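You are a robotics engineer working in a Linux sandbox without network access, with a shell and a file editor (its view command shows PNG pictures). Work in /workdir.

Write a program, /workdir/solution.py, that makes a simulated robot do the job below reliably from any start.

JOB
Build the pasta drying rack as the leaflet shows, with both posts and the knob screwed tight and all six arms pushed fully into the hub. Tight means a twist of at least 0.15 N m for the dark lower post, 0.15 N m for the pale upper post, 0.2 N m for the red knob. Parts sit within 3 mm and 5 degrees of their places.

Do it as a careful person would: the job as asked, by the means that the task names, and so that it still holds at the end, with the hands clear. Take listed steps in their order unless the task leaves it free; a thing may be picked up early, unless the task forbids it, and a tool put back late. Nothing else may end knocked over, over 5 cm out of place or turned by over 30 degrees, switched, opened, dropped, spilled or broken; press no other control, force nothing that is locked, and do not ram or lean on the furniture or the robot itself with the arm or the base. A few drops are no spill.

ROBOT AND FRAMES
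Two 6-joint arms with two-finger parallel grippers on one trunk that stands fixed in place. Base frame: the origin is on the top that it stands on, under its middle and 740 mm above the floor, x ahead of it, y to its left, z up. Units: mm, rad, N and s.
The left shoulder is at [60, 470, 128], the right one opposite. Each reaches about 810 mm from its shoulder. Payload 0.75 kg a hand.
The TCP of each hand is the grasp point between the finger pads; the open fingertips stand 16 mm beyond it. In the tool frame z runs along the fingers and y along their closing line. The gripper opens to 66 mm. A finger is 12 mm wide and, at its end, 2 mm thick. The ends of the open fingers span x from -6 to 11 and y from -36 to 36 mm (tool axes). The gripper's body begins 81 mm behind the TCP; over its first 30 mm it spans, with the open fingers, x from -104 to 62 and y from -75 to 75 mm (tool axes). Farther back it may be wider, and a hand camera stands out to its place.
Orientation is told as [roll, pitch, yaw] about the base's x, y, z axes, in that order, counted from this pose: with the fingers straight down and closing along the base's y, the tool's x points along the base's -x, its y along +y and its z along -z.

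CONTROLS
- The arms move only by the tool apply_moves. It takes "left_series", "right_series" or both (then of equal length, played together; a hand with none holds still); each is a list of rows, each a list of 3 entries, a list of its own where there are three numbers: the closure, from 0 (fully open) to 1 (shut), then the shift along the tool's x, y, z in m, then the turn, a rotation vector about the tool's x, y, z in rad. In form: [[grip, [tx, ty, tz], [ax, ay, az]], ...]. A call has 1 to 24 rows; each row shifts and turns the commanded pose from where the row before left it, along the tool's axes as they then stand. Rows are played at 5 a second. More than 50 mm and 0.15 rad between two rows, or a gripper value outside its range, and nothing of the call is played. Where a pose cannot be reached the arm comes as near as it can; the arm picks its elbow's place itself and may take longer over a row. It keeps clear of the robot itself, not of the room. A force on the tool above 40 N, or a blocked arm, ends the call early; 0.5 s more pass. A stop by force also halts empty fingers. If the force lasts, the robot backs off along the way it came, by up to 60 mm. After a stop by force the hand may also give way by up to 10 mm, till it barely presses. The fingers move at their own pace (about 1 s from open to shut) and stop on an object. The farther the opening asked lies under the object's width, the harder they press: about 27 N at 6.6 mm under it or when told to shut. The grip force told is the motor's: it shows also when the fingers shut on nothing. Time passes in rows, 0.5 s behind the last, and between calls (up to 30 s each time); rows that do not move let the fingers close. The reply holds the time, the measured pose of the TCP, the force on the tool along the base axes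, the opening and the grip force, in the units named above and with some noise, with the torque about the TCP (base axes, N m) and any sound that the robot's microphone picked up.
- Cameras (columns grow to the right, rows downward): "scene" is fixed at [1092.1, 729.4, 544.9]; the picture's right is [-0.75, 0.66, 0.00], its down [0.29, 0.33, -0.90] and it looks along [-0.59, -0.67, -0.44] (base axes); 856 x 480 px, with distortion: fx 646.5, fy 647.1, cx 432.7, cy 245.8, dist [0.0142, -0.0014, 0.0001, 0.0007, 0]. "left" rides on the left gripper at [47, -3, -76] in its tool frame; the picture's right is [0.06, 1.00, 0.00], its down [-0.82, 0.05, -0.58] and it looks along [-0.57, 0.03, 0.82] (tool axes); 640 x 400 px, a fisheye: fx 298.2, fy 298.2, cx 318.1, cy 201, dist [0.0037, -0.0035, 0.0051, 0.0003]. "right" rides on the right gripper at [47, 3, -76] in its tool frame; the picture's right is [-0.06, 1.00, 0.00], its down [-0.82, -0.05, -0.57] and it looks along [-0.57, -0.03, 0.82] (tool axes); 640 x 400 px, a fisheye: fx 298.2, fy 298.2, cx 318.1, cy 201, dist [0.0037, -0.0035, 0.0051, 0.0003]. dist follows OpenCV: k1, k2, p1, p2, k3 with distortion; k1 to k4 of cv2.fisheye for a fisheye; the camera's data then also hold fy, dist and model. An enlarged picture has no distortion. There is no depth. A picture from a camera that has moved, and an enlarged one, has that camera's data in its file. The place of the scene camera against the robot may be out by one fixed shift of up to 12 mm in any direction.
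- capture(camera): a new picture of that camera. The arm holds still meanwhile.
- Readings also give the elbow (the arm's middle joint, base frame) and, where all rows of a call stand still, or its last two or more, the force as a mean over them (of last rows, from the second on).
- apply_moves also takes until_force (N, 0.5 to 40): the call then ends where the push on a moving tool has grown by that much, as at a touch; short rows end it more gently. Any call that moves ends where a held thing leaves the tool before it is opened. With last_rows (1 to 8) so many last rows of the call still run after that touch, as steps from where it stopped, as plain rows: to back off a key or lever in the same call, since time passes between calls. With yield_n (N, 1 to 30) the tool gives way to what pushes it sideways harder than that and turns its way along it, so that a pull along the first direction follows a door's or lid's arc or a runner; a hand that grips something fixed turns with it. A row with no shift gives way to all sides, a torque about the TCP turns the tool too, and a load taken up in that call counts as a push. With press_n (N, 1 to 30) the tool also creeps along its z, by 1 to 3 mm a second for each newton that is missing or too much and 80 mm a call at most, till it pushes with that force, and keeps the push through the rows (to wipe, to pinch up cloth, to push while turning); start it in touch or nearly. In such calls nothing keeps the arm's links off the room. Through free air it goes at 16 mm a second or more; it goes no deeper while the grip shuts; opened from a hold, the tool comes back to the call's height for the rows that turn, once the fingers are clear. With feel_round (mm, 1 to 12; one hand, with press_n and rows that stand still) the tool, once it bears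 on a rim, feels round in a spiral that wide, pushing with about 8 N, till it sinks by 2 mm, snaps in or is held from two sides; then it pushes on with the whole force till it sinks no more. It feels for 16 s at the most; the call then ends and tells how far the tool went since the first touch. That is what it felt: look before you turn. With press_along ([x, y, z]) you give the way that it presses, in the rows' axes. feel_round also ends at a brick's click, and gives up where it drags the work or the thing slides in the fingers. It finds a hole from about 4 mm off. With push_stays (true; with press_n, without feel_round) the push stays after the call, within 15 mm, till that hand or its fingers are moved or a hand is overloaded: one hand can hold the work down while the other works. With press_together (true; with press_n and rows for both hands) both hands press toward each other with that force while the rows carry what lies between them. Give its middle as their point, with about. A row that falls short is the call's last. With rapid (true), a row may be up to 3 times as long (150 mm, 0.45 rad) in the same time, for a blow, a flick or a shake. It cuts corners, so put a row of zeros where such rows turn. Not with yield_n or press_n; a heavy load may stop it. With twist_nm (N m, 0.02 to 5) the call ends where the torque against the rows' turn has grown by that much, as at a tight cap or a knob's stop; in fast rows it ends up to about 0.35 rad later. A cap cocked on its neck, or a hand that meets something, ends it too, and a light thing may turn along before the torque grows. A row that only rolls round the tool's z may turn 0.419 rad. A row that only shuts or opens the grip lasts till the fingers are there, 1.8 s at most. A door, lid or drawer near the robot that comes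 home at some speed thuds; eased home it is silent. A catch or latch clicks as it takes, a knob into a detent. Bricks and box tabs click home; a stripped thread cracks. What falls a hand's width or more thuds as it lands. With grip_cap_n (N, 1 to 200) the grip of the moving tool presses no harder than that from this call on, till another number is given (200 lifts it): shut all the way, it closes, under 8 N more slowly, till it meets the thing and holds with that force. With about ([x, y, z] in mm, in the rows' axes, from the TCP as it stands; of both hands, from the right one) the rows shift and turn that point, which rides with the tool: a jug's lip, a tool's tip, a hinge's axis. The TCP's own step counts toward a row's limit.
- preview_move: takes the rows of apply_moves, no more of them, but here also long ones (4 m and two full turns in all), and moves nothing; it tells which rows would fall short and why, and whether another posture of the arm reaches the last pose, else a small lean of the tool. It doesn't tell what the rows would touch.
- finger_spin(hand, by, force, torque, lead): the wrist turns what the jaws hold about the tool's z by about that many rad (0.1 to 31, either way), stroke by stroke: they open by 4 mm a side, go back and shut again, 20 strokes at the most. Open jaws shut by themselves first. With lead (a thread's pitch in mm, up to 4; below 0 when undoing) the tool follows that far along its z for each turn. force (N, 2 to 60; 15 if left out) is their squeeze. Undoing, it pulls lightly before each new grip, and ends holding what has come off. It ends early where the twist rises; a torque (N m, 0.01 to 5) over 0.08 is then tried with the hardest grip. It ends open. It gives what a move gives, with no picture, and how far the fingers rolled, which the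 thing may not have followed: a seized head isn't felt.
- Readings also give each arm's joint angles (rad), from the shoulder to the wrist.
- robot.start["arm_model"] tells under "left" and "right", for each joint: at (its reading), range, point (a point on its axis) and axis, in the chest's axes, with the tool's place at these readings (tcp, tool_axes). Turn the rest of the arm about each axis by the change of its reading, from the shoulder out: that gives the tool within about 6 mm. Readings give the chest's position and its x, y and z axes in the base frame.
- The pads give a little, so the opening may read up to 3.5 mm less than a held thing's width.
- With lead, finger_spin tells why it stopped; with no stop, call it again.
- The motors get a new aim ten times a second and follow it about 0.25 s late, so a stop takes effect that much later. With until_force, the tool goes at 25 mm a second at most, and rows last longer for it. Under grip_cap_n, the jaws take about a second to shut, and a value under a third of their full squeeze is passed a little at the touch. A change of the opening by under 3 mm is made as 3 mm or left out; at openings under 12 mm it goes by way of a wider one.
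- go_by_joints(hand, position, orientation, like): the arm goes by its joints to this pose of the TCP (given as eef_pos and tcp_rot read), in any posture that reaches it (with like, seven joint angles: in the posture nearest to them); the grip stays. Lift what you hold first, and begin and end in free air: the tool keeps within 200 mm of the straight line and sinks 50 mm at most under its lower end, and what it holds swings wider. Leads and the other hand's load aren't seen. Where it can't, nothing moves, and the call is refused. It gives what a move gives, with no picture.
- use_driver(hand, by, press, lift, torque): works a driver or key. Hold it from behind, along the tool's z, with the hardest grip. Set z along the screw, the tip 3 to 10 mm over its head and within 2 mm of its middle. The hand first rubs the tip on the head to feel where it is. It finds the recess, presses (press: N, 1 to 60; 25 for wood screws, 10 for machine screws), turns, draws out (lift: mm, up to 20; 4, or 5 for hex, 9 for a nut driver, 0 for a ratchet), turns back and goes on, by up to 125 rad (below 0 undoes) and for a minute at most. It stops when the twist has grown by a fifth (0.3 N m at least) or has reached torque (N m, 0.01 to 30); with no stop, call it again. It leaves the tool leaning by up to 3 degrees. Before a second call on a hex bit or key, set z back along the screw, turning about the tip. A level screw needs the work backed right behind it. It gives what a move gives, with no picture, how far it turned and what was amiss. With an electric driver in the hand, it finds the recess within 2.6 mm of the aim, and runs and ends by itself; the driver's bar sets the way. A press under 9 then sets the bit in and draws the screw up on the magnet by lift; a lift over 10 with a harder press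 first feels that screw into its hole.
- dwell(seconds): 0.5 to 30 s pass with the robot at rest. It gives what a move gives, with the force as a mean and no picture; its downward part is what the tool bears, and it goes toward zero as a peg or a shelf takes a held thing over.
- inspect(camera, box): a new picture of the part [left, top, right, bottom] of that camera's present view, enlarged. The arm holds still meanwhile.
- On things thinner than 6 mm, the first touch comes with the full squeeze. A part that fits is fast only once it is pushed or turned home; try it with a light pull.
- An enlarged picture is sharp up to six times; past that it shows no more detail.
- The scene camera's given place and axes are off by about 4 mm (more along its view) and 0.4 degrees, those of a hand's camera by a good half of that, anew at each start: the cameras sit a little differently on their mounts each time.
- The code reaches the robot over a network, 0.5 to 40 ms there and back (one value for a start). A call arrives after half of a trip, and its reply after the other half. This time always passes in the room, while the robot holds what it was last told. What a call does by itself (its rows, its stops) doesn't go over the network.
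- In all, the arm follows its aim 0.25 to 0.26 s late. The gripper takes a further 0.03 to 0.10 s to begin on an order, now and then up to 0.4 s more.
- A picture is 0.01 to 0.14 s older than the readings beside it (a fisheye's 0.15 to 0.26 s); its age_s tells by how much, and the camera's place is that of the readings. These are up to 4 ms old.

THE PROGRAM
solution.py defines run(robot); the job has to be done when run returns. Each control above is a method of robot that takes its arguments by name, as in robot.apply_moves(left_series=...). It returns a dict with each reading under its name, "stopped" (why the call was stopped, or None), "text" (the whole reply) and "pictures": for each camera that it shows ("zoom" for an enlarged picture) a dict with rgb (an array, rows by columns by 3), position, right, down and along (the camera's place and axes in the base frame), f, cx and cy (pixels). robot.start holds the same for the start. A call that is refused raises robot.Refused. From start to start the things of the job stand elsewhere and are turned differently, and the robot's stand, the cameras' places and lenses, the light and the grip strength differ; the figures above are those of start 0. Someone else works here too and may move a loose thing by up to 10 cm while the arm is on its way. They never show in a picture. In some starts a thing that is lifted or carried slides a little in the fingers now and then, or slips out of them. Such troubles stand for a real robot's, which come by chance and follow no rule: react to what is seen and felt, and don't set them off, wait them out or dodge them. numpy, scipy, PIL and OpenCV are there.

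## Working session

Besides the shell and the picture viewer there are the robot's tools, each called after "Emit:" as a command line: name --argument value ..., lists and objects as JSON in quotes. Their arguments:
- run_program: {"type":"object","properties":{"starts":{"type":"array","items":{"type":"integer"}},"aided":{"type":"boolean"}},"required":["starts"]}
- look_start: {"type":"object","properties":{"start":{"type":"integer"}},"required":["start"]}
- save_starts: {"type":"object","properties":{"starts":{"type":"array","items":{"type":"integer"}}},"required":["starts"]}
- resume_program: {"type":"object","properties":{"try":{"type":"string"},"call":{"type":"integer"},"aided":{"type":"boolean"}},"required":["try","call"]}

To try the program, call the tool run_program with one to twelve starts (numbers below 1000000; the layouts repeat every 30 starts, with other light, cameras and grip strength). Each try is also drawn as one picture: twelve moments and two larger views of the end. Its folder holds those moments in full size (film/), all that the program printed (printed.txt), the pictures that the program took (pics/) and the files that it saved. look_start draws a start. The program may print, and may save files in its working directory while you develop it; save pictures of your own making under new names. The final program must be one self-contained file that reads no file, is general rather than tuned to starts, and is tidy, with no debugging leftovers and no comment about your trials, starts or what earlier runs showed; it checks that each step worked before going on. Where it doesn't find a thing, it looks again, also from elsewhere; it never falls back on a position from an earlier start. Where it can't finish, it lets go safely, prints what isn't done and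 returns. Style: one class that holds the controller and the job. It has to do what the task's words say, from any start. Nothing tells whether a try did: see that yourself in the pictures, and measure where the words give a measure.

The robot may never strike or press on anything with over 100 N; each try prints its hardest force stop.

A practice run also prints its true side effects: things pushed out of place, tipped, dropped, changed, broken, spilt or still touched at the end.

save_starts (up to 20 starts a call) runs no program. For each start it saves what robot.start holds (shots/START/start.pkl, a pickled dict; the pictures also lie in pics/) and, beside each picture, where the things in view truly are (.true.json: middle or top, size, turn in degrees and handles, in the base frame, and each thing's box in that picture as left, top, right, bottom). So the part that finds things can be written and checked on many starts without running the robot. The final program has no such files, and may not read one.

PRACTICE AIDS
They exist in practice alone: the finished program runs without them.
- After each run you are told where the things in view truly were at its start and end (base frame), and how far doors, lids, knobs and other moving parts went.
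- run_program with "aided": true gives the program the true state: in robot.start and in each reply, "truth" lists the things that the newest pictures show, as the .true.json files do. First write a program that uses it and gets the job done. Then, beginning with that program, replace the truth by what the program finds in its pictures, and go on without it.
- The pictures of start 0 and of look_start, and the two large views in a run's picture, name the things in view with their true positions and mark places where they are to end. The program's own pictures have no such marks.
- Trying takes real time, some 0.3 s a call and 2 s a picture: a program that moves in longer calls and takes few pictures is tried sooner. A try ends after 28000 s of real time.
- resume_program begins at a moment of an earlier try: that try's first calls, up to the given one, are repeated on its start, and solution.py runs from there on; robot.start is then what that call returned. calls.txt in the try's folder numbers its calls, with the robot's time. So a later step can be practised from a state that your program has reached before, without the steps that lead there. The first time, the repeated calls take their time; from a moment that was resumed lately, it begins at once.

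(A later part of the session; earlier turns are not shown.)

```bash
cd /workdir && cat src/k_robot.py src/l_look.py
```

```text
# ---------------------------------------------------------------- the controller and the job

FULL_OPENING = 66.0
FRICTION_BAND, SAG = rad([0.1, 0.95, 0.35, 0.1, 0.22, 0.1]), rad([0, -1.0, -0.2, 0, -0.1, 0])
STIFFNESS = np.array([190, 190, 190, 90, 90, 30]) * 1000.0


class RackBuilder:
    """A step that cannot be done raises RuntimeError with the reason."""

    def __init__(self, robot):
        self.robot, self.belief = robot, make_belief()
        self.parts, self.fixtures, self.spokes, self.rise = [], [], {}, 0.0
        self.arms = self.left, self.right = [make_arm(name, robot.start) for name in ("left", "right")]
        for arm, other in zip(self.arms, self.arms[::-1]):
            arm.other, arm.load, arm.asked, arm.sent = other, None, FULL_OPENING, FULL_OPENING
            arm.lead = SAG.copy()
            arm.joints = link(np.eye(4), self.belief, arm)
            self.belief.covariance[arm.joints.index, arm.joints.index] = np.diag(np.r_[JOINT_ERROR, JOINT_WANDER] ** 2)
        self.note_readings(robot.start)
        self.scene = self.make_camera("scene", [], np.eye(4), 9.0, 0.4)
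        for arm in self.arms:
            arm.aim, arm.last_seen = arm.q.copy(), arm.q.copy()
            arm.camera = self.make_camera(arm.name, [arm.joints], arm.read, 2.5, 0.25)
        things = [part(kind, link(np.eye(4), self.belief))
                  for kind in ["foot", "dark", "pale", "hub", "knob", "leaflet"] + ["tray"] * 2 + ["arm"] * 6]
        self.foot, self.dark, self.pale, self.hub, self.knob, self.leaflet = things[:6]
        self.trays, self.dowels, self.rack = things[6:8], things[8:], [self.foot]

    # ------------------------------------------------------------ talking to the robot

    def call(self, name, **arguments):
        reply = getattr(self.robot, name)(**arguments)
        if "left_eef_pos" in reply:
            self.note_readings(reply)
        return reply

    def note_readings(self, reply):
        """The joint angles are told coarsely, so they are refined from the told pose of the tool."""
        for arm in self.arms:
            axes = Rotation.from_euler("xyz", reply[arm.name + "_tcp_rot"]).as_matrix() @ DOWN
            arm.read = pose(reply[arm.name + "_eef_pos"], axes)
            q = np.array(reply[arm.name + "_joint angles"])[JOINTS] * arm.sign
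            slope, coarse = jacobian(arm, q), forward(arm, q)
            weight = np.r_[np.full(3, 1 / 0.15), np.full(3, 1 / 0.0006)]
            miss = np.r_[arm.read[:3, 3] - coarse[:3, 3], rotvec(axes @ coarse[:3, :3].T)]
            rows = slope * weight[:, None]
            arm.q = q + np.linalg.solve(rows.T @ rows + np.eye(6) / 0.0005 ** 2, rows.T @ (miss * weight))
            arm.force = np.array(reply.get(arm.name + "_mean force", reply[arm.name + "_ft_force"]))
            arm.torque = np.array(reply[arm.name + "_torque"])
            arm.opening, arm.squeeze = reply[arm.name + "_opening"], reply[arm.name + "_grasp_force"]
            place_tool(arm.joints)
        self.place_parts()

    def place_parts(self):
        for body in self.parts + self.fixtures:
            body.at = chained(body.links)

    def play(self, paths, **options):
        """Plays a row for each set of joint aims in paths, a list of (arm, aims), once the fingers have the opening
        asked of them; returns why it stopped, or None."""
        if any(arm.asked != arm.sent and np.any(path[0] != arm.aim) for arm, path in paths):
            paths = [(arm, [arm.aim, *path]) for arm, path in paths]
        count = max(len(path) for _, path in paths)
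        paths = [(arm, list(path) + [path[-1]] * (count - len(path))) for arm, path in paths]
        for first in range(0, count, 24):
            series = {}
            for arm, path in paths:
                rows, before = [], forward(arm, arm.aim)
                for q in path[first:first + 24]:
                    after = forward(arm, q)
                    step = inv(before) @ after
                    rows.append([1 - arm.asked / FULL_OPENING, (step[:3, 3] / 1000).tolist(), rotvec(step).tolist()])
                    before, arm.aim = after, np.array(q)
                series[arm.name + "_series"], arm.sent = rows, arm.asked
            reply = self.call("apply_moves", **series, **options)
            if reply["stopped"]:
                for arm, _ in paths:
                    arm.aim = arm.q.copy()
                return reply["stopped"]
        return None

    def set_fingers(self, arm, opening):
        arm.asked = float(np.clip(opening, 0, FULL_OPENING))
        self.play([(arm, [arm.aim])])

    def take_bearings(self, arm):
        """Gives the arm an absolute aim, since rows only count from the last one."""
        aim = arm.q + arm.lead
        tool = forward(arm, aim)
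        self.call("go_by_joints", hand=arm.name, position=tool[:3, 3].tolist(),
                  orientation=Rotation.from_matrix(tool[:3, :3] @ DOWN).as_euler("xyz").tolist(),
                  like=np.insert(aim * arm.sign, 2, 0.0).tolist())
        arm.aim = aim

    # ------------------------------------------------------------ moving soft joints exactly

    @staticmethod
    def paced(arm, q, waypoints, stride):
        """Joint angles from q through the waypoints, at most stride mm apart and within a row's turn."""
        rows = []
        for goal in waypoints:
            tools = [forward(arm, q + (goal - q) * s) for s in np.linspace(0, 1, 5)]
            shift = max(norm(b[:3, 3] - a[:3, 3]) for a, b in zip(tools, tools[1:])) * 4
            angle = max(norm(rotvec(inv(a) @ b)) for a, b in zip(tools, tools[1:])) * 4
            n = int(max(1, np.ceil(shift / stride), np.ceil(angle / min(0.144, stride / 100))))
            rows += [q + (goal - q) * (i + 1) / n for i in range(n)]
            q = goal
        return rows

    def glide(self, moves, stride=30.0, **options):
        """Takes the readings through waypoints, given as a list of (arm, waypoints). Each joint's aim leads it by its
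        friction, and by an offset that is learnt from where the joints come to rest."""
        paths, lessons = [], []
        for arm, waypoints in moves:
            aims, q, way = [], arm.q, np.zeros(6)
            for goal in self.paced(arm, q, waypoints, stride):
                way = np.where(np.abs(goal - q) > 2e-4, np.sign(goal - q), way)
                aims.append(goal + arm.lead + way * FRICTION_BAND)
                q = goal
            paths.append((arm, self.paced(arm, arm.aim, aims, 45.0) + [aims[-1]] * 2
                          + [aims[-1] - 0.7 * way * FRICTION_BAND]))
            lessons.append((arm, q, np.abs(way) * np.where(np.abs(q - arm.q) > 0.05, 0.6, 0.45)))
        stopped = self.play(paths, **options)
        for arm, goal, gain in lessons if not stopped else ():
            arm.lead = arm.lead + gain * np.clip(goal - arm.q, -0.02, 0.02)
        return stopped

    def settle(self, arm, tool, within=0.9, point=(0, 0, 0)):
        """Corrects the arm till a point of the tool lies within so many mm of its goal, with the tool about true.
        As each joint that moves adds some scatter, only those that matter are moved."""
        marks = point + np.array([np.zeros(3), -50 * EZ, 30 * EX])
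        goal = self.solved(arm, tool)
        for attempt in range(8):
            misses = apply(tool, marks) - apply(arm.joints.at, marks)
            miss = max(norm(misses[0]), 1.4 * norm(misses[1:] - misses[0], axis=1).max())
            if miss < within or attempt == 7:
                return miss
            slope = jacobian(arm, arm.q)
            slope[:3] += np.cross(slope[3:].T, arm.joints.at[:3, :3] @ point).T
            slope[3:] *= 70
            wanted, best = slope @ (goal - arm.q), None
            for chosen in (np.flatnonzero([mask >> j & 1 for j in range(6)]) for mask in range(1, 64)):
                step = np.zeros(6)
                step[chosen] = np.linalg.lstsq(slope[:, chosen], wanted, rcond=None)[0]
                cost = norm(slope @ step - wanted) ** 2 + 0.04 * len(chosen) + (norm(arm.q + step - goal) / 0.02) ** 2
                best = (cost, step) if best is None or cost < best[0] else best
            if self.glide([(arm, [arm.q + best[1]])], 10.0):
                raise RuntimeError(f"the {arm.name} arm was stopped")

    @staticmethod
    def solved(arm, tool):
        q, cost = joints_for(arm, tool)
        if not np.isfinite(cost).all():
            raise RuntimeError(f"the {arm.name} arm cannot reach its goal")
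        return q

    def line(self, arm, tool):
        """Joint waypoints that take the tool straight to a pose."""
        start = arm.joints.at
        count = int(norm(tool[:3, 3] - start[:3, 3]) / 8 + norm(rotvec(inv(start) @ tool)) / 0.08) + 1
        return list(self.solved(arm, np.array([blend(start, tool, (i + 1) / count) for i in range(count)])))

    def relax(self, arm):
        """Lets the arm stop pressing on what it touches."""
        self.glide([(arm, [arm.q])])

    def exert(self, efforts):
        """Each arm, given as (arm, tool, force), keeps to the line through a tool pose and pushes along it."""
        paths = []
        for arm, tool, force in efforts:
            way = unit(force)
            goal = self.solved(arm, shifted(tool, way * (way @ (arm.joints.at - tool)[:3, 3])))
            slope = jacobian(arm, goal)
            onward = np.clip(np.linalg.solve(slope, np.r_[way, 0, 0, 0]) / 0.0005, -1, 1)
            arm.lead = arm.lead + 0.4 * np.clip(goal - arm.q, -0.02, 0.02)
            aim = goal + arm.lead + onward * FRICTION_BAND + force @ slope[:3] / STIFFNESS
            paths.append((arm, list(np.linspace(arm.aim, aim, 4)[1:]) + [aim] * 2))
        return self.play(paths)

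    def slide(self, arm, tool, stride=10.0, within=None, point=(0, 0, 0)):
        if self.glide([(arm, self.line(arm, tool))], stride):
            raise RuntimeError(f"the {arm.name} arm was stopped")
        if within:
            self.settle(arm, tool, within, point)

    # ------------------------------------------------------------ keeping clear of things

    def clearances(self, arm, postures, opening=None, load=None, without=(), beside=None):
        """For each posture the least room (mm) that the arm and its load, given as (kind, hold), have. The other arm
        counts as it stands, or in all the postures given as beside."""
        clouds, margins = zip(*(arm_points(arm, q, arm.opening if opening is None else opening) for q in postures))
        points, margin = np.array(clouds), margins[0]
        if load is not None:
            carried = apply(load[1], skin(load[0]))
            points = np.concatenate([points, [apply(true_pose(arm, q), carried) for q in postures]], axis=1)
            margin = np.r_[margin, np.zeros(len(carried))]
        room = points[..., 2].copy()
        for body in self.parts + self.fixtures:
            if body is not arm.load and body not in without:
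                near = norm(points - middle(body), axis=-1) < bound(body.kind) + 90
                room[near] = np.minimum(room[near], distance(body, points[near]))
        others, other_margins = zip(*(arm_points(arm.other, q, arm.other.opening if beside is None else 54)
                                      for q in ([arm.other.q] if beside is None else beside)))
        others, other_margin = np.vstack(others), np.concatenate(other_margins)
        for radius in np.unique(other_margin):
            room = np.minimum(room, cKDTree(others[other_margin == radius]).query(points, distance_upper_bound=110)[0] - radius - 3)
        return (room - margin).min(1)

    @staticmethod
    def raised(arm, q, height, inward=0.0):
        """The posture with the tool that much higher, and drawn in as far as the arm's reach demands."""
        tool = shifted(forward(arm, q), EZ * height)
        back = -heading(q[0])
        for step in np.arange(inward, inward + 300, 15):
            lifted, spare = inverse(arm, shifted(tool, back * step))
            if spare > 6 or height == inward == 0:
                break
        lifted[3::2] = q[3::2] + wrap(lifted[3::2] - q[3::2])
        return np.clip(lifted, arm.limits[:, 0] + 0.06, arm.limits[:, 1] - 0.06)

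    def way_out(self, arm, q, opening, load, room):
        """Postures from q into free air: straight back along the fingers or up, or else wherever the room grows."""
        tool = true_pose(arm, q)
        for way in (-tool[:3, 2], unit(EZ - tool[:3, 2]), EZ)[::-1 if load else 1]:
            postures, costs = joints_for(arm, np.array([shifted(tool, way * length) for length in range(12, 121, 12)]))
            postures = [q, *postures[np.isfinite(np.cumsum(costs)) & (np.abs(postures - q).max(1) < 1.0)]]
            gaps = self.clearances(arm, postures, opening, load)
            end = np.argmax(gaps > room)
            if gaps[end] > room and gaps[:end + 1].min() > min(gaps[0], 4) - 1:
                return postures[:end + 1]
        postures, gap, chance = [q], gaps[0], np.random.default_rng(0)
        while gap < room and len(postures) < 20:
            steps = np.linalg.solve(jacobian(arm, q), (unit(chance.normal(size=(60, 6))) * [8, 8, 8, 0.05, 0.05, 0.05]).T).T
            near = np.clip(q + np.clip(steps, -0.08, 0.08), arm.limits[:, 0] + 0.05, arm.limits[:, 1] - 0.05)
            near = near[[inverse(arm, forward(arm, p))[1] > 2.5 and p[4] > 0.25 for p in near]]
            gaps = self.clearances(arm, near, opening, load) if len(near) else [gap]
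            if max(gaps) < gap + 0.3:
                break
            q, gap = near[np.argmax(gaps)], max(gaps)
            postures.append(q)
        return postures

    def route(self, arm, goal, room=16.0):
        """Joint waypoints to the goal that keep clear of everything, or None."""
        load = arm.load and (arm.load.kind, arm.load.links[-1].at)
        opening = arm.opening if load else arm.asked
        out, back = (self.way_out(arm, q, opening, load, room) for q in (arm.q, goal))
        start, end = out[-1], back[-1]
        ends = self.clearances(arm, [start, end], opening, load)
        lifts = [(0, 0), (40, 0), (90, 0), (160, 0), (60, 90), (230, 40), (150, 150), (300, 120)]
        pairs = sorted(((a, b) for a in lifts for b in lifts), key=lambda pair: sum(pair[0]) + sum(pair[1]))
        for between in ([], [self.home(arm)]):
            for first, last in pairs:
                way = [self.raised(arm, start, *first), *between, self.raised(arm, end, *last), end]
                way = [q for q, before in zip(way, [start] + way) if np.abs(q - before).max() > 1e-5] or [end]
                postures = self.paced(arm, start, way, 18.0)
                places = np.array([forward(arm, q)[:3, 3] for q in [start] + postures])
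                gone = np.cumsum(norm(np.diff(places, axis=0), axis=1))
                needed = np.minimum(room, np.minimum(ends[0] + 0.1 * gone, ends[1] + 0.1 * (gone[-1] - gone)) - 1.5)
                if all((self.clearances(arm, postures[k::3], opening, load) >= needed[k::3]).all()
                       for k in range(min(3, len(postures)))):
                    return out[1:] + way + back[-2::-1]
        return None

    def travel(self, arm, goal, room=16.0):
        way = self.route(arm, goal, room) or self.route(arm, goal, 6.0)
        if way is None:
            raise RuntimeError(f"the {arm.name} arm finds no free way")
        if self.glide([(arm, way)], 25.0 if arm.load else 36.0):
            raise RuntimeError(f"the {arm.name} arm was stopped on its way")

    @staticmethod
    def home(arm):
        return inverse(arm, pose([290, 520 * arm.side, 250], turn(-EY * rad(10)) @ DOWN))[0]

    def park(self, arm):
        if np.abs(arm.q - self.home(arm)).max() > 0.08:
            self.travel(arm, self.home(arm))

    # ------------------------------------------------------------ looking

    def make_camera(self, name, carriers, carrier_pose, shift, tilt):
        lens = make_view(self.robot.start["pictures"][name])
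        mount = link(inv(carrier_pose) @ lens.told, self.belief)
        blur(mount, shift, tilt)
        return Record(name=name, links=carriers + [mount], lens=lens, table=table_colour(lens))

    def picture(self, camera, points=None, border=6.0):
        """A camera's whole picture, or an enlarged one of the points with a border (mm); None if they are out of it."""
        if points is None:
            view = make_view(self.call("capture", camera=camera.name)["pictures"][camera.name])
            if camera.table is None:
                camera.table = table_colour(view)
        else:
            box = self.box_round(camera, points, border)
            if box is None:
                return None
            view = make_view(self.call("inspect", camera=camera.name, box=box)["pictures"]["zoom"])
        view.links = camera.links
        return read_picture(view, self.scene.table if camera.table is None else camera.table)

    @staticmethod
    def box_round(camera, points, border):
        lens, at = camera.lens, chained(camera.links)
        pixels = project(lens, at, points)
        shown = in_picture(lens, pixels) & (unit(points - at[:3, 3]) @ at[:3, 2] > 0.55)
        if shown.mean() < 0.15:
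            return None
        size = np.array(lens.rgb.shape[1::-1], float)
        low, high = pixels[shown].min(0), pixels[shown].max(0)
        extent = high - low + 2 * border * lens.focal / np.median(norm(points[shown] - at[:3, 3], axis=1))
        if lens.model == "fisheye":
            extent = np.full(2, np.clip(extent.max(), 100, 340))
        else:
            extent = size * np.clip((extent / size).max(), 1 / 6, 1)
        corner = np.clip((low + high - extent) / 2, 0, size - extent)
        return np.r_[corner, corner + extent].round().astype(int).tolist()

    def look(self, bodies, views):
        """Fits the bodies to the views, leaving out those that the views contradict; returns those that were seen."""
        for arm in self.arms:
            let_wander(arm.joints, 0.95 * np.exp(-norm((arm.q - arm.last_seen) * [1, 1, 1, 1, 1, 0.3]) / 0.7))
            arm.last_seen = arm.q.copy()
        for camera in (self.scene, self.left.camera, self.right.camera):
            blur(camera.links[-1], 0.04, 0.005)
        views, bodies = [view for view in views if view is not None], list(bodies)
        state = snapshot(self.belief)
        while bodies and views:
            fit(self.belief, views, bodies, self.parts + self.fixtures)
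            doubted = [b for b in bodies if not confirmed(b) and b.support[:, 1].max() >= 14]
            if not doubted:
                return [b for b in bodies if confirmed(b)]
            worst = min(doubted, key=lambda b: b.support[:, 0].sum() / (b.support[:, 1].sum() + 40))
            bodies.remove(worst)
            restore(self.belief, state)
            self.place_parts()
        return []

    def sees(self, body, views, with_them=()):
        return body in self.look([body, *with_them], views)

    def calibrate_mount(self, arm):
        """The fingertips in the hand's own picture tell where its camera sits."""
        fingers = [part("finger", arm.joints, link(pose([0, side * arm.opening / 2, 0], np.diag([1, side, 1]))))
                   for side in (-1, 1)]
        tips = np.vstack([apply(finger.at, FINGERTIP) for finger in fingers])
        return len(self.look(fingers, [self.picture(arm.camera, tips)])) == 2

    def find(self, body, swept, others=(), tries=8):
        """Seeks a thing wherever it may rest in the swept views; the other views help to check it."""
        self.forget(body)
        known, views = self.parts + self.fixtures, [view for view in [*swept, *others] if view is not None]
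        state, best = snapshot(self.belief), (0.0, None)
        for at in guesses([view for view in swept if view is not None], body.kind, known, tries):
            reset(body.links[0], at)
            body.at = at
            allow_for_rest(body, 10.0)
            fit(self.belief, views, [body], known)
            good, shown = body.support.sum(0)
            gain, points = np.sum([colour_gain(view, body, known) for view in views], axis=0)
            score = good / (shown + 10) * gain / (points + 10)
            free = all(distance(other, middle(body)) > 2 for other in known if other.kind != "tray" or body.kind == "tray")
            if confirmed(body) and free and good > 0.5 * shown and score > max(best[0], 0.35):
                best = (score, snapshot(self.belief))
            restore(self.belief, state)
            self.place_parts()
        if best[1] is not None:
            restore(self.belief, best[1])
            self.remember(body)
        body.score = best[0]
        return best[1] is not None

    def remember(self, body):
        (self.parts if body.kind in NAMES else self.fixtures).append(body)
        self.place_parts()

    def forget(self, body):
        body.links = body.links[-1:]
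        self.parts, self.fixtures = ([b for b in things if b is not body] for things in (self.parts, self.fixtures))

    def knows(self, body):
        return body in self.parts + self.fixtures

    def add_body(self, kind, at, shift, tilt):
        body = part(kind, link(at, self.belief))
        blur(body.links[0], shift, tilt)
        self.remember(body)
        return body

    def lookouts(self, arm):
        """Postures from which a hand's camera overlooks its half of the table."""
        places = [(340, 420, 250, 0, -10), (410, 300, 235, -60, -12), (500, 470, 220, -120, 12), (400, 400, 215, 45, 0)]
        return [inverse(arm, pose([x, y * arm.side, z], turn(EZ * rad(yaw * arm.side)) @ turn(EY * rad(pitch)) @ DOWN))[0]
                for x, y, z, yaw, pitch in places]

    def far_views(self):
        """The scene camera's enlarged pictures of the whole table."""
        return [self.picture(self.scene, np.array([[x, y, z] for x in (300, 690) for y in stretch for z in (0, 110)], float))
                for stretch in ((130, 480), (-170, 170), (-480, -130))]

    def survey(self):
        """Finds everything on the table. Seeing the same things from all sides also tells each arm's errors."""
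        for arm in self.arms:
            self.take_bearings(arm)
            self.calibrate_mount(arm)
            self.park(arm)
        whole, far = self.picture(self.scene), self.far_views()
        landmarks = [self.foot, *self.trays, self.leaflet]
        for body in landmarks:
            self.find(body, [whole], far)
        for arm in self.arms:
            for index, q in enumerate(self.lookouts(arm)):
                self.travel(arm, q)
                view = self.picture(arm.camera)
                trays = [b for b in self.trays if self.knows(b) and b.at[1, 3] * arm.side > 0]
                self.look(trays + [b for b in self.parts if index > 0 and (b.kind != "arm" or index > 1)], [view])
                for body in landmarks[:3] + [self.dark, self.hub, self.knob, self.pale] * (index > 0):
                    if not self.knows(body):
                        self.find(body, [view], far)
                for tray in trays * (index == 1):
                    self.lay_dowels(tray, [view, *far])
            self.park(arm)
        if self.find(self.leaflet, [whole], far):
            self.left.leaflet = self.right.leaflet = self.leaflet

    def lay_dowels(self, tray, views):
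        """Expects a wooden arm in each of a tray's cradles."""
        dowels = [b for b in self.dowels if not self.knows(b)][:3]
        for x, dowel in zip(CRADLES_X, dowels):
            reset(dowel.links[0], pose([x, 0, CRADLE_Z], frame(EY, EZ)))
            blur(dowel.links[0], (1.0, 5.0, 0.3), (0.2, 0.2, 0.7))
            dowel.links = tray.links + dowel.links
            self.remember(dowel)
        self.look(dowels, views)
```

```bash
cd /workdir && cat src/n_handle.py src/r_job.py
```

```text
    # ------------------------------------------------------------ taking and setting down

    def plan_grasp(self, arm, body, goals, way=15 * EZ):
        """The easiest free grasp of a part that also brings it to one of the goal poses, coming from that far beside
        it, with the hand's camera looking along that way; or None."""
        poses, widths, costs = (np.array(column) for column in zip(*grasps(body)))
        tools = body.at @ poses
        costs = costs + np.max([joints_for(arm, t)[1] for t in (tools, backed(tools, 45), lifted(tools, 25))], axis=0)
        usable = np.flatnonzero(np.isfinite(costs))
        if not len(usable) or not len(goals):
            return None
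        ends = goals[None] @ poses[usable, None]
        later = np.maximum(joints_for(arm, ends)[1], joints_for(arm, pose(way) @ ends)[1])
        later[ends[..., :3, 0] @ (way * [1, 1, 0]) < 0] = np.inf
        total = costs[usable] + later.min(1)
        for i in np.argsort(total)[:min(250, np.isfinite(total).sum())]:
            g = usable[i]
            opening = self.free_opening(arm, body, tools[g], widths[g])
            if opening and self.free_goal(arm, ends[i], later[i], widths[g] + 14, [body], 4) is not None:
                return Record(arm=arm, pose=poses[g], width=widths[g], opening=opening, cost=total[i])
        return None

    def free_opening(self, arm, body, tool, width):
        """An opening with which the fingers can get to a grasp and close there without meeting anything, or None."""
        way, best = joints_for(arm, np.array([backed(tool, length) for length in (0, 8, 18, 30, 45)]))[0], None
        for gap in np.minimum(width + np.arange(0, 25, 6), FULL_OPENING):
            if self.clearances(arm, way[:1], gap, without=[body])[0] < 1.4:
                break
            if gap > width + 5 and self.clearances(arm, way, gap).min() > 1.4:
                best = gap
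        return best if best and best >= min(width + 12, FULL_OPENING) else None

    def free_goal(self, arm, tools, costs, opening, without, most=40):
        """The index of the cheapest of the tool poses at which the hand is clear and can draw back, or None."""
        for i in np.argsort(costs)[:min(most, np.isfinite(costs).sum())]:
            way = joints_for(arm, np.array([tools[i], backed(tools[i], 20)]))[0]
            if self.clearances(arm, way, opening, without=without).min() > 2.0:
                return i
        return None

    def near_view(self, arm, *bodies):
        return self.picture(arm.camera, np.vstack([apply(b.at, skin(b.kind)) for b in bodies]), 14.0)

    def far_view(self, *bodies):
        return self.picture(self.scene, np.vstack([apply(b.at, skin(b.kind)) for b in bodies]), 14.0)

    def unsettle(self, body, shift, turn_by):
        """Allows for a loose part having been shifted and turned on what it rests on."""
        on_side = abs(body.at[2, 2]) < 0.9
        rock, tilt = (0.25 * shift, 0.25 * turn_by) if on_side else (0.1, 0.1)
        blur(body.links[-1], (shift, shift, rock), (tilt, tilt, turn_by * (on_side or body.kind == "hub")), about=middle(body))

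    def locate(self, body):
        """Measures a loose part anew. If it is not where it was, all cameras seek it."""
        if self.knows(body):
            self.unsettle(body, 3.0, 3.0)
            view = self.far_view(body)
            if self.find(body, [view]) if body is self.knob else self.sees(body, [view]):
                return
        for arm in self.arms:
            self.park(arm)
        far = self.far_views()
        if self.find(body, far):
            return
        side = np.sign(body.at[1, 3])
        for arm in sorted((arm for arm in self.arms if not arm.load), key=lambda arm: -arm.side * side):
            for q in self.lookouts(arm):
                if self.clearances(arm, [q], arm.asked)[0] > 20 and self.route(arm, q):
                    self.travel(arm, q)
                    if self.find(body, [self.picture(arm.camera)], far):
                        self.park(arm)
                        return
            self.park(arm)
        raise RuntimeError(f"the {NAMES[body.kind]} is not to be found")

    def grip(self, body, grasp):
        """Closes the fingers on a part; tells whether they hold it."""
        arm = grasp.arm
        arm.asked = grasp.opening
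        self.travel(arm, self.solved(arm, backed(body.at @ grasp.pose, 45)))
        for gap, doubt in ((14, 4.0), (0, 1.0)):
            before = middle(body)
            self.unsettle(body, doubt, doubt)
            if not self.sees(body, [self.near_view(arm, body)]):
                self.unsettle(body, 5.0, 3.0)
                if not self.sees(body, [self.picture(arm.camera), self.far_view(body)]):
                    self.forget(body)
                    return False
            way = joints_for(arm, np.array([backed(body.at @ grasp.pose, length) for length in (0, 14)]))
            if norm(middle(body) - before) > 14 or not np.isfinite(way[1]).all():
                return False
            self.slide(arm, backed(body.at @ grasp.pose, gap), 8.0, 1.2)
        self.set_fingers(arm, 0.0)
        if not grasp.width - 5 < arm.opening < grasp.width + 3:
            self.set_fingers(arm, grasp.opening)
            self.slide(arm, backed(arm.joints.at, 40))
            return False
        return True

    def attach(self, arm, body):
        """The closing fingers centre a part between them and turn its axis parallel to the pads."""
        hold, own = inv(arm.joints.at) @ body.at, body.links[-1]
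        axis = hold[:3, 2]
        pinched = hold[:3, 3] - axis * (hold[:3, 3] @ axis)
        hold = shifted(turned(hold, swing(axis, unit(axis * [1, 0, 1])), pinched), -EY * pinched[1])
        reset(own, hold)
        blur(own, (1.2, 0.4, 1.2), (1.0, 2.0, 1.0), about=np.zeros(3))
        body.links, arm.load = [arm.joints, own], body
        self.place_parts()

    def holds(self, arm):
        return arm.load is not None and arm.opening > 5.0

    def release(self, arm, opening, parent=None):
        """Opens the fingers; the part stays where it is, on its own or as a part of the parent."""
        body, own = arm.load, arm.load.links[-1]
        reset(own, body.at if parent is None else inv(parent.at) @ body.at)
        body.links, arm.load = [own] if parent is None else [*parent.links, own], None
        self.set_fingers(arm, opening)

    def look_at_load(self, arm, rack=()):
        """Measures how a part sits in the fingers, in which it may have slid, and the rack under it. Tells whether
        they were seen."""
        body = arm.load
        for shift, tilt in ((0.7, 1.0), (5.0, 8.0), (8.0, 16.0)):
            blur(body.links[-1], (shift, 0.1, shift), (0.2 * tilt, tilt, 0.2 * tilt), about=np.zeros(3))
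            if rack:
                blur(self.foot.links[0], (shift, shift, 0.05), (0.03, 0.03, 0))
            views = [self.near_view(arm, body), self.far_view(body)]
            if not self.holds(arm):
                raise RuntimeError(f"the {NAMES[body.kind]} slipped out of the fingers")
            seen = self.look([body, *rack], views)
            if body in seen and len(seen) > bool(rack):
                return True
        return False

    def take(self, body, grasp):
        """Grips and lifts a part; tells whether the fingers got it."""
        arm = grasp.arm
        if not self.grip(body, grasp):
            self.park(arm)
            return False
        self.attach(arm, body)
        self.slide(arm, lifted(arm.joints.at, 25), 5.0)
        self.look_at_load(arm)
        return True

    def best_grasp(self, body, goals, way, arms):
        plans = [plan for plan in (self.plan_grasp(arm, body, goals, way) for arm in arms) if plan]
        return min(plans, key=lambda plan: plan.cost, default=None)

    def free_rests(self, body, arms):
        """Some poses, each with its rolls, in which a part would lie clear of everything and near one of the arms."""
        others, rests = [b for b in self.parts + self.fixtures if b is not body], []
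        for arm in arms:
            for place in np.mgrid[250:560:25, -475:476:25, 0:1].reshape(3, -1).T:
                toward = (arm.shoulder - place)[:2]
                for angle in rad(np.arange(-90, 91, 30)) if 230 < norm(toward) < 560 else ():
                    at = shifted(lying(body.kind, azimuth(toward) + angle), place + EZ * floor_under(others, place))
                    rests.append((at, abs(norm(toward) - 380) / 8))
        poses, costs = (np.array(column) for column in zip(*rests))
        points = skin(body.kind) @ poses[:, :3, :3].swapaxes(1, 2) + poses[:, None, :3, 3]
        points[..., 2] = points[..., 2].min(1, keepdims=True) + 12
        room = np.min([distance(b, points).min(1) for b in others], axis=0)
        best = []
        for at in (poses[i] for i in np.argsort(costs - np.minimum(room, 45)) if room[i] > 11):
            if len(best) < 28 and all(norm(at[:3, 3] - old[:3, 3]) > 70 or at[:3, 2] @ old[:3, 2] < 0.95 for old in best):
                best.append(at)
        return [spun(at, 6 if body is self.hub else 24) for at in best]

    def plan_transfer(self, body, goals, way, arms):
        """A grasp and the poses on the table from which the part can then be brought to one of the goals; or None."""
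        options = []
        for rests in self.free_rests(body, arms):
            first = self.best_grasp(body, rests, 15 * EZ, [arm for arm in self.arms if not arm.load])
            body.at = rests[0]
            second = first and self.best_grasp(body, goals, way, arms)
            self.place_parts()
            options += [(first.cost + second.cost, first, rests)] if second else []
            if len(options) == 5:
                break
        return min(options, key=lambda option: option[0])[1:] if options else None

    def fetch(self, body, goals, way=15 * EZ, arms=None):
        """Picks a part up so that it can be brought to one of the goal poses, and returns the arm that holds it.
        A part that lies awkwardly is first laid down in a better way."""
        arms = arms or self.arms
        for _ in range(6):
            self.locate(body)
            grasp = self.best_grasp(body, goals, way, arms)
            say('grasp', body.kind, grasp and (grasp.arm.name, round(grasp.cost, 1), grasp.width, grasp.opening, round(np.degrees(np.arccos(-grasp.pose[2, 2]))), inv(grasp.pose)[:3, 3], (body.at @ grasp.pose)[2, :3]))
            if grasp:
                if self.take(body, grasp):
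                    return grasp.arm
                continue
            transfer = self.plan_transfer(body, goals, way, arms)
            say('transfer', transfer and (transfer[0].arm.name, round(transfer[0].cost, 1), round(np.degrees(np.arccos(-transfer[0].pose[2, 2]))), transfer[1][0][:3, 3], transfer[1][0][:3, 2]))
            if not transfer:
                self.forget(body)
            elif self.take(body, transfer[0]):
                self.put_down(transfer[0].arm, transfer[1])
        raise RuntimeError(f"the {NAMES[body.kind]} cannot be picked up")

    def put_down(self, arm, goals):
        """Lays the load down at the handiest of the goal poses."""
        body, width = arm.load, arm.opening
        tools = goals @ inv(body.links[-1].at)
        costs = np.maximum(joints_for(arm, tools)[1], joints_for(arm, lifted(tools, 15))[1])
        best = self.free_goal(arm, tools, costs + 2 * np.abs(tools[:, 2, 1]), width + 14, [body], 150)
        if best is None:
            raise RuntimeError(f"there is no free place for the {NAMES[body.kind]}")
        self.travel(arm, self.solved(arm, lifted(tools[best], 15)))
        self.look_at_load(arm)
        tool = goals[best] @ inv(body.links[-1].at)
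        self.slide(arm, lifted(tool, 4), 5.0, 1.2)
        self.lower(arm, lifted(tool, -2.0))
        self.release(arm, width + 16)
        reset(body.links[-1], goals[best])
        allow_for_rest(body, 5.0)
        self.slide(arm, backed(arm.joints.at, 20), 8.0)
        self.park(arm)

    def lower(self, arm, tool, stride=2.5, times=1):
        """Slides toward a pose against some resistance, harder each time, but learns nothing lasting from that."""
        lead = arm.lead
        for _ in range(times):
            self.slide(arm, tool, stride)
        arm.lead = lead

    # ------------------------------------------------------------ the job

    def withdraw(self):
        """After a mishap: notes what has slipped out of the hands, and takes them out of the way."""
        for arm in self.arms:
            self.call("dwell", seconds=0.5)
            if arm.load and not self.holds(arm):
                body = arm.load
                self.release(arm, 30)
                self.forget(body)
            elif not arm.load and arm.asked < 1 and arm.opening > 5:
                self.set_fingers(arm, arm.opening + 20)
        for arm in self.arms:
            self.park(arm)

    def persist(self, step, *arguments):
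        """Does a step, and begins it anew after a mishap."""
        for tries_left in range(4, -1, -1):
            try:
                return step(*arguments)
            except RuntimeError as trouble:
                say('TROUBLE', step.__name__, trouble, traceback.format_exc()[-900:] if tries_left == 4 else '')
                if not tries_left:
                    raise
                self.withdraw()

    def build_stand(self):
        self.survey()
        self.persist(self.place_foot)
        for body in (self.dark, self.pale, self.hub, self.knob):
            self.persist(self.mount, body)
            if body is self.hub:
                self.rise += self.height_over_seat(body)
                self.withdraw()
            else:
                self.persist(self.screw_tight, body)
            say('DONE', body.kind, self.rise, tt(self, body.kind))
            checkpoint(self, body.kind)
```

```bash
cd /workdir && cat src/p_rack.py src/q_spokes.py
```

```text
    # ------------------------------------------------------------ the place of the rack

    def site_cost(self, site):
        """How awkward the work on a rack at this site would be."""
        costs = [ease_at(arm, site + np.outer(heights, EZ)) for arm, heights in ((self.left, (200, 290)), (self.right, (100, 300)))]
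        spokes = [ease_at(arm, [site + EZ * 227 + heading(rad(a)) * 130 * arm.side for a in (50, 110)]) for arm in self.arms]
        return np.minimum(np.r_[costs, spokes], 25).sum() + 6 * np.exp(-self.foot_room(site) / 15)

    def foot_room(self, site):
        """The gap between a foot at this site and the nearest thing that is not part of the rack."""
        gaps = [tray_distance(apply(inv(b.at), site)) if b.kind == "tray" else distance(b, site + EZ * 12)
                for b in self.parts + self.fixtures if b not in self.rack]
        return min(gaps + [700 - site[0]]) - SPAN["foot"][2]

    def best_sites(self):
        """Sites to which the foot has a free straight way, the best first, with what is gained by going there."""
        here = self.foot.at[:3, 3]
        room = min(self.foot_room(here) - 1, 10)
        sites = [site for site in np.mgrid[350:540:20, -120:121:20, 0:1].reshape(3, -1).T + EZ * here[2]
                 if min(self.foot_room(here + (site - here) * s) for s in np.linspace(0.1, 1, 10)) > room]
        now = self.site_cost(here)
        return sorted(((now - self.site_cost(site), site) for site in sites), key=lambda pair: -pair[0])

    def place_foot(self):
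        """Draws the foot by its stud to where both hands can work on the rack."""
        for _ in range(5):
            self.locate(self.foot)
            choices = [(gain, site) for gain, site in self.best_sites() if gain > 1.5]
            plans = (self.plan_drag(site) for _, site in choices[:8] + choices[8::6])
            plan = next((plan for plan in plans if plan is not None), None)
            if plan is None:
                return
            self.drag(*plan)

    def plan_drag(self, site):
        way = site - self.foot.at[:3, 3]
        options = [(arm, tool, cost) for arm in self.arms for tool, _, cost in grasps(self.foot)]
        totals = [cost + joints_for(arm, np.array([backed(self.foot.at @ tool, 45)] + [
            shifted(self.foot.at @ tool, way * s) for s in np.linspace(0, 1, 6)]))[1].max() for arm, tool, cost in options]
        for i in np.argsort(totals)[:min(40, np.isfinite(totals).sum())]:
            arm, tool = options[i][0], self.foot.at @ options[i][1]
            ends = [backed(end, length) for end in (tool, shifted(tool, way)) for length in (0, 20, 45)]
            path = [shifted(tool, way * s) for s in np.linspace(0, 1, 8)]
            if (self.clearances(arm, joints_for(arm, np.array(ends[:3]))[0], 30).min() > 1.0
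                    and self.clearances(arm, joints_for(arm, np.array(path + ends[3:]))[0], 30, without=self.rack).min() > 3):
                return Record(arm=arm, pose=options[i][1], width=8, opening=30), site
        return None

    def drag(self, grasp, site):
        arm, foot = grasp.arm, self.foot
        if self.grip(foot, grasp):
            start, way = arm.joints.at, site - foot.at[:3, 3]
            self.lower(arm, shifted(start, way), 8.0, 3)
            self.relax(arm)
            moved = (arm.joints.at - start)[:3, 3] * [1, 1, 0]
            self.set_fingers(arm, grasp.opening)
            reset(foot.links[0], shifted(foot.at, moved))
            blur(foot.links[0], (6, 6, 0.5), (0.15, 0.15, 0))
            self.place_parts()
            self.slide(arm, backed(lifted(arm.joints.at, 3), 40))
            self.sees(foot, [self.near_view(arm, foot), self.far_view(foot)])
        self.park(arm)

    # ------------------------------------------------------------ stacking and screwing

    def look_at_rack(self, arm, body):
        """Measures the rack's upper end anew, with the part that is on top."""
        stack = self.rack[-3:]
        for doubt in (1.5, 11.0):
            blur(self.foot.links[0], (doubt, doubt, 0.05), (0.03, 0.03, 0))
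            top = apply(body.at, [0, 0, SPAN[body.kind][1]])
            window = top + np.array([[x, y, z] for x in (-22, 22) for y in (-22, 22) for z in (-60, 35)])
            if body in self.look(stack, [self.picture(arm.camera, window), self.picture(self.scene, window)]):
                return
        raise RuntimeError(f"the {NAMES[body.kind]} is not seen on the rack")

    def height_over_seat(self, body):
        return (inv(self.foot.at) @ body.at)[2, 3] - SEATS[body.kind][0] - self.rise

    def sits_on_stud(self, body, axes=np.eye(3)):
        """Looks whether a part that is out of the hand rests on the rack's stud, and if so counts it to the rack."""
        self.forget(body)
        own = body.links[-1]
        reset(own, pose(EZ * (SEATS[body.kind][0] + self.rise + THREADS[body.kind]), axes))
        blur(own, (0.3, 0.3, 1.5), (0.5, 0.5, 8 * (body is self.hub)))
        blur(self.foot.links[0], (1.0, 1.0, 0.05), (0.03, 0.03, 0))
        body.links = [*self.foot.links, own]
        self.remember(body)
        views = [self.near_view(arm, body) for arm in self.arms if norm((arm.joints.at - body.at)[:3, 3]) < 200]
        seen = self.sees(body, views + [self.far_view(body)], self.rack[-2:])
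        say('sits', seen, self.height_over_seat(body), own.at[:2, 3], np.degrees(own.at[:2, 2]))
        if seen and self.height_over_seat(body) < THREADS[body.kind] + 3:
            self.rack.append(body)
        else:
            self.forget(body)
        return body in self.rack

    def set_on_stud(self, arm):
        """Lowers the load onto the rack's stud and lets go of it there."""
        body, name = arm.load, NAMES[arm.load.kind]
        seat, tip = np.array(SEATS[body.kind]) + self.rise
        rest, hold = seat + THREADS[body.kind], body.links[-1]
        goals = self.foot.at @ seat_poses(body.kind)
        tools = goals @ inv(hold.at)
        costs = np.maximum(joints_for(arm, tools)[1], joints_for(arm, lifted(tools, tip + 16 - rest))[1])
        best = self.free_goal(arm, tools, costs, arm.opening + 14, [body])
        if best is None:
            self.put_down(arm, np.vstack(self.free_rests(body, [arm])))
            raise RuntimeError(f"the {name} cannot be brought to its place as it is held")
        axes = (inv(self.foot.at) @ goals[best])[:3, :3]

        def tool_at(height):
            return self.foot.at @ pose(EZ * height, axes) @ inv(hold.at)

        def look():
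            if not self.look_at_load(arm, self.rack):
                raise RuntimeError(f"the {name} is not seen over its stud")

        self.travel(arm, self.solved(arm, tool_at(tip + 16)))
        for _ in range(5):
            for height in (tip + 5, tip + 3):
                look()
                self.slide(arm, tool_at(height), 5.0, 0.7, hold.at[:3, 3])
            say('hover', (inv(self.foot.at) @ body.at)[:3, 3], np.degrees(body.at[:2, 2]))
            self.lower(arm, tool_at(rest - 3))
            look()
            say('down', (inv(self.foot.at) @ body.at)[:3, 3], np.degrees(body.at[:2, 2]), arm.force)
            if self.height_over_seat(body) < rest - seat + min(2.5, (tip - rest) / 2):
                break
            self.slide(arm, lifted(arm.joints.at, tip + 8 - seat - self.height_over_seat(body)), 4.0)
        else:
            raise RuntimeError(f"the {name} does not go onto its stud")
        self.release(arm, arm.opening + 20)
        self.slide(arm, backed(arm.joints.at, 25), 8.0)
        if not self.sits_on_stud(body, axes):
            raise RuntimeError(f"the {name} did not stay on its stud")

    def mount(self, body):
        """Gets a part onto the rack from wherever it is."""
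        self.locate(self.foot)
        if self.knows(body) or not self.sits_on_stud(body):
            holder = next((arm for arm in self.arms if arm.load is body), None)
            if holder:
                self.look_at_load(holder)
            self.set_on_stud(holder or self.fetch(body, self.foot.at @ seat_poses(body.kind)))

    def plan_stroke(self, body):
        """The arm and the tool poses, from the part's collar, of the best clockwise stroke."""
        height, width = COLLARS[body.kind]
        collar, options = pose(apply(body.at, EZ * height)), []
        for arm in self.arms:
            q, costs = joints_for(arm, collar @ CONES)
            for t, up in np.ndindex(costs.shape[:2]):
                usable = costs[t, up] < 5.5
                if usable.sum() > 5:
                    usable[usable] = self.clearances(arm, q[t, up, usable], width + 24, without=[body]) > 5
                joined = usable & np.roll(usable, 1) & (np.abs(q[t, up] - np.roll(q[t, up], 1, 0)).max(1) < 0.5)
                for first in np.flatnonzero(usable & ~joined):
                    steps = (first + np.arange(STEPS)) % STEPS
                    steps = steps[:1 + np.argmin(np.r_[joined[steps[1:]], False])]
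                    options.append(((len(steps) - 1) / (1 + TILTS[t] / 40), arm, CONES[t, up, steps]))
        worth, arm, tools = max(options, key=lambda option: option[0], default=(0, None, None))
        if worth < 2.5:
            raise RuntimeError(f"no hand can turn the {NAMES[body.kind]}")
        return arm, tools

    def hold_foot(self, arm, beside):
        """Presses a fingertip on the foot, clear of the other arm's postures; tells whether a way was found."""
        places = [pose(self.foot.at[:3, 3] + heading(rad(a) * arm.side) * 52 + EZ * 25) for a in range(40, 181, 20)]
        tools = (np.array(places)[:, None] @ backed(CONES[2:].reshape(-1, 4, 4), 13)).reshape(-1, 4, 4)
        tilts = np.arccos(-tools[:, 2, 2])
        apart = norm((backed(tools, 110) - self.foot.at)[:, :2, 3], axis=1)
        costs = np.maximum(joints_for(arm, lifted(tools, -15))[1], joints_for(arm, lifted(tools, 25))[1])
        costs += tilts ** 2 + 8 * np.exp(-apart / 50)
        order = np.argsort(costs)[:np.isfinite(costs).sum()]
        for some in (order[first:first + 20] for first in range(0, len(order), 20)):
            room = np.min([self.clearances(arm, joints_for(arm, lifted(tools[some], z))[0], 0, None, [self.foot], beside)
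                           for z in (0, 25)], axis=0)
            if room.max() > 11:
                tool = tools[some[np.argmax(room > 11)]]
                self.set_fingers(arm, 0.0)
                self.travel(arm, self.solved(arm, lifted(tool, 22)))
                self.slide(arm, lifted(tool, 6), 8.0, 3.0)
                self.lower(arm, lifted(tool, -16), 5.0)
                return True
        return False

    def turn_once(self, arm, tools, opening):
        """Grips at the first of the tool poses, goes through the others, lets go and returns."""
        if norm((arm.joints.at - tools[0])[:3, 3]) > 2.2:
            self.slide(arm, tools[0], 6.0, 2.2)
        lead, arm.asked = arm.lead, 0.0
        self.glide([(arm, list(self.solved(arm, tools[1:])))], 15.0)
        say('  end', arm.joints.at[:3, 3] - tools[-1][:3, 3], 'T', arm.torque, 'F', arm.force, arm.opening)
        arm.lead, arm.asked = lead, opening
        self.glide([(arm, list(self.solved(arm, tools[::-1])))], 20.0)

    def screw_tight(self, body):
        """Turns a part, stroke by stroke, till it goes down no more and the fingers have slipped on it."""
        height, width = COLLARS[body.kind]
        self.locate(self.foot)
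        arm, stroke = self.plan_stroke(body)
        say('stroke', arm.name, len(stroke), np.degrees(np.arccos(-stroke[0][2, 2])))

        def tools():
            return pose(apply(body.at, EZ * height)) @ stroke

        self.park(arm.other)
        arm.asked = width + 24
        self.travel(arm, self.solved(arm, backed(tools()[0], 12)))
        self.look_at_rack(arm, body)
        held = self.hold_foot(arm.other, self.solved(arm, tools())[::2])
        say('held', held, arm.other.force, arm.other.joints.at[:3, 3])
        self.look_at_rack(arm, body)
        advance, gap, futile = PITCH * (len(stroke) - 1) / STEPS, self.height_over_seat(body), 0
        for _ in range(int(THREADS[body.kind] / advance) + 10):
            count = int(np.clip((gap - 0.5) / advance, 2, 3)) if held else 1
            for _ in range(count):
                self.turn_once(arm, tools(), width + 24)
            blur(body.links[-1], (0.1, 0.1, 2.0), (0.1, 0.1, 0))
            self.look_at_rack(arm, body)
            gap, before = self.height_over_seat(body), gap
            say('gap', count, gap, self.foot.at[:3, 3], body.links[-1].at[:2, 3], np.degrees(body.links[-1].at[:2, 2]))
            futile = futile + count if gap < 1.5 and before - gap < 0.4 * advance * count else 0
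            if futile >= 2:
                break
        else:
            raise RuntimeError(f"the {NAMES[body.kind]} does not go down its thread")
        self.rise += gap
        if held:
            self.slide(arm.other, lifted(arm.other.joints.at, 25), 6.0)
            self.park(arm.other)
        self.park(arm)

    # ------------------------------------------------------------ the wooden arms

    def hole_way(self, hole):
        return self.hub.at[:3, :3] @ HOLES[hole]

    def spoke_poses(self, hole, depth):
        """The poses of a wooden arm with either end so deep in a hole."""
        centre = HOLES[hole] * (HUB_FLAT + 70 - depth) + EZ * HOLE_Z
        return self.hub.at @ np.vstack([spun(pose(centre, frame(HOLES[hole] * way, EZ)), 48) for way in (1, -1)])

    def tip_in_hole(self, dowel, hole):
        """A wooden arm's inner end against the mouth of a hole: to the side, upward and inward."""
        ends = apply(inv(self.hub.at) @ dowel.at, [70 * EZ, -70 * EZ]) - HOLES[hole] * HUB_FLAT - EZ * HOLE_Z
        return ends[np.argmin(ends @ HOLES[hole])] @ np.column_stack([np.cross(EZ, HOLES[hole]), EZ, -HOLES[hole]])

    def outer_end(self, hole):
        dowel = self.spokes[hole]
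        return apply(dowel.at, 70 * EZ * np.sign(dowel.at[:3, 2] @ self.hole_way(hole)))

    def look_at_hub(self, arms, holes=(), shift=1.5):
        """Measures the hub, the wooden arms that are held at it and those in the holes; tells whether all were seen."""
        loads, spokes = [arm.load for arm in arms if arm.load], [self.spokes[hole] for hole in holes]
        for doubt in (shift, 4 * shift + 4):
            blur(self.foot.links[0], (doubt, doubt, 0.2), (0.1, 0.1, 0))
            blur(self.hub.links[-1], 0.02, (0, 0, doubt))
            for load in loads:
                blur(load.links[-1], (doubt, 0.1, 0.4 * doubt), (0.2, doubt, 0.3), about=np.zeros(3))
            for hole, spoke in zip(holes, spokes):
                blur(spoke.links[-1], (0.1, 0.1, 2 * doubt), (doubt, doubt, 0), frame(HOLES[hole], EZ),
                     HOLES[hole] * HUB_FLAT + EZ * HOLE_Z)
            window = middle(self.hub) + np.array([[x, y, z] for x in (-45, 45) for y in (-45, 45) for z in (-25, 25)])
            views = [self.picture(arm.camera, np.vstack([window, apply(arm.joints.at, [0, 0, 10])])) for arm in arms]
            wide = np.vstack([window] + [apply(b.at, skin("arm")) for b in loads + spokes])
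            seen = self.look([self.pale, self.hub, self.knob] + loads + spokes, views + [self.picture(self.scene, wide)])
            if all(b in seen for b in [self.hub] + loads + spokes):
                return True
        return False

    def present(self, arm, hole):
        """Brings the end of the held wooden arm into the mouth of a hole; returns the tool's pose there."""
        dowel, hold, way = arm.load, arm.load.links[-1], self.hole_way(hole)
        tools = self.spoke_poses(hole, 0) @ inv(hold.at)
        costs = np.max([joints_for(arm, pose(way * out) @ tools)[1] for out in (-20, 25)], axis=0)
        costs[tools[:, :3, 0] @ way < 0] = np.inf
        best = self.free_goal(arm, pose(-way * 20) @ tools, costs, 30, [dowel])
        if best is None:
            raise RuntimeError("a wooden arm cannot be brought to its hole as it is held")

        def tool_at(depth):
            return self.spoke_poses(hole, depth)[best] @ inv(hold.at)

        tip = apply(hold.at, -70 * EZ * np.sign(hold.at[0, 2]))
        self.travel(arm, self.solved(arm, tool_at(-20)), 12.0)
        for _ in range(4):
            for depth in (-6, -3):
                if not self.look_at_hub([arm]):
                    raise RuntimeError("the hub or the wooden arm before it is not seen")
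                self.slide(arm, tool_at(depth), 6.0, 1.0, tip)
            self.lower(arm, tool_at(6), 3.0)
            seen = self.look_at_hub([arm])
            say('mouth', arm.name, seen, self.tip_in_hole(dowel, hole))
            if seen and self.tip_in_hole(dowel, hole)[2] > 3:
                return tool_at(6)
            self.slide(arm, tool_at(-8), 4.0)
        raise RuntimeError("a wooden arm does not go into its hole")

    def press_inward(self, tools, way, forces, watch=None):
        """The left hand pushes against the way and the right one along it, with one force after the other. A hand that
        is driven back pushes harder, so the rack stays where it is."""
        leads, farthest = [arm.lead for arm in self.arms], np.full(2, -np.inf)
        for force in forces:
            gone = np.array([-arm.side * way @ arm.joints.at[:3, 3] for arm in self.arms])
            farthest = np.maximum(farthest, gone)
            extra = np.clip(0.6 * (farthest - gone - 1), 0, 5) * (force >= max(forces[:forces.index(force) + 1]))
            if self.exert([(arm, tool, -arm.side * way * (force + more)) for arm, tool, more in zip(self.arms, tools, extra)]):
                break
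            if watch:
                watch(force)
        for arm, lead in zip(self.arms, leads):
            arm.lead = lead
        self.glide([(arm, [arm.q]) for arm in self.arms])

    def leave_in_hole(self, arm, hole):
        self.spokes[hole] = arm.load
        self.rack.append(arm.load)
        self.release(arm, 34, self.hub)

    def tools_along(self, hole, reach, contact):
        """Tool poses, leaning away from the hub and rolled in steps, with a point of the hand on a hole's axis."""
        axes = turn(EY * rad(20)) @ DOWN @ turn(EZ * np.pi)
        on_axis = self.hub.at @ pose(HOLES[hole] * reach + EZ * HOLE_Z, frame(EZ, HOLES[hole]))
        return np.array([on_axis @ pose(r=turn(EX * rad(roll)) @ axes) @ pose(-np.array(contact)) for roll in range(-60, 61, 10)])

    def push_home(self, holes, forces, watch=None):
        """Presses two opposite wooden arms into the hub, with the sides of the shut fingers on their ends."""
        ways, choices = [self.hole_way(hole) for hole in holes], []

        def tool_at(index, end):
            on_axis = self.tools_along(holes[index], 0, PUSHER)[choices[index]]
            return shifted(on_axis, end - apply(on_axis, PUSHER))

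        for index, (arm, hole) in enumerate(zip(self.arms, holes)):
            costs = np.max([joints_for(arm, self.tools_along(hole, reach, PUSHER))[1] for reach in (135, 185)], axis=0)
            choices.append(np.argmin(costs + 0.03 * (np.arange(13) - 6) ** 2))
            self.travel(arm, self.solved(arm, tool_at(index, self.outer_end(hole) + ways[index] * 22)), 10.0)
        self.look_at_hub(self.arms, holes)
        for index, (arm, hole) in enumerate(zip(self.arms, holes)):
            arm.asked = 0.0
            self.slide(arm, tool_at(index, self.outer_end(hole) + ways[index] * 2), 6.0, 1.5, PUSHER)
        tools = [self.tools_along(hole, 150, PUSHER)[choice] for hole, choice in zip(holes, choices)]
        self.press_inward(tools, self.hole_way(holes[0]), forces, watch)
        for arm, way in zip(self.arms, ways):
            self.slide(arm, shifted(arm.joints.at, way * 14), 6.0)
            self.set_fingers(arm, 34)
        return self.look_at_hub(self.arms, holes, 2.5)

    def turn_rack(self, holes, angle):
        """Turns the rack clockwise, the way that tightens it, by two opposite wooden arms between open fingers."""
        turns = np.array([turned(np.eye(4), -EZ * a, self.hub.at[:3, 3]) for a in np.arange(0, angle + rad(5), rad(3))])
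        arcs = []
        for arm, hole in zip(self.arms, holes):
            tools = turns @ self.tools_along(hole, 115, (PAD_X, 0, -3))[:, None]
            q, costs = joints_for(arm, tools)
            best = np.argmin(costs.max(1) + 0.06 * (np.arange(13) - 6) ** 2)
            arcs.append((arm, list(self.solved(arm, tools[best]))))
            arm.asked = 30
            self.travel(arm, self.solved(arm, backed(tools[best, 0], 32)), 10.0)
            self.slide(arm, tools[best, 0], 8.0, 2.5)
        stopped = self.glide(arcs, 12.0)
        own = self.hub.links[-1]
        own.at = own.at @ pose(r=turn(-EZ * angle))
        self.place_parts()
        for arm in self.arms:
            self.slide(arm, backed(arm.joints.at, 35), 8.0)
        return not stopped and self.look_at_hub(self.arms, holes, 4.0)
```

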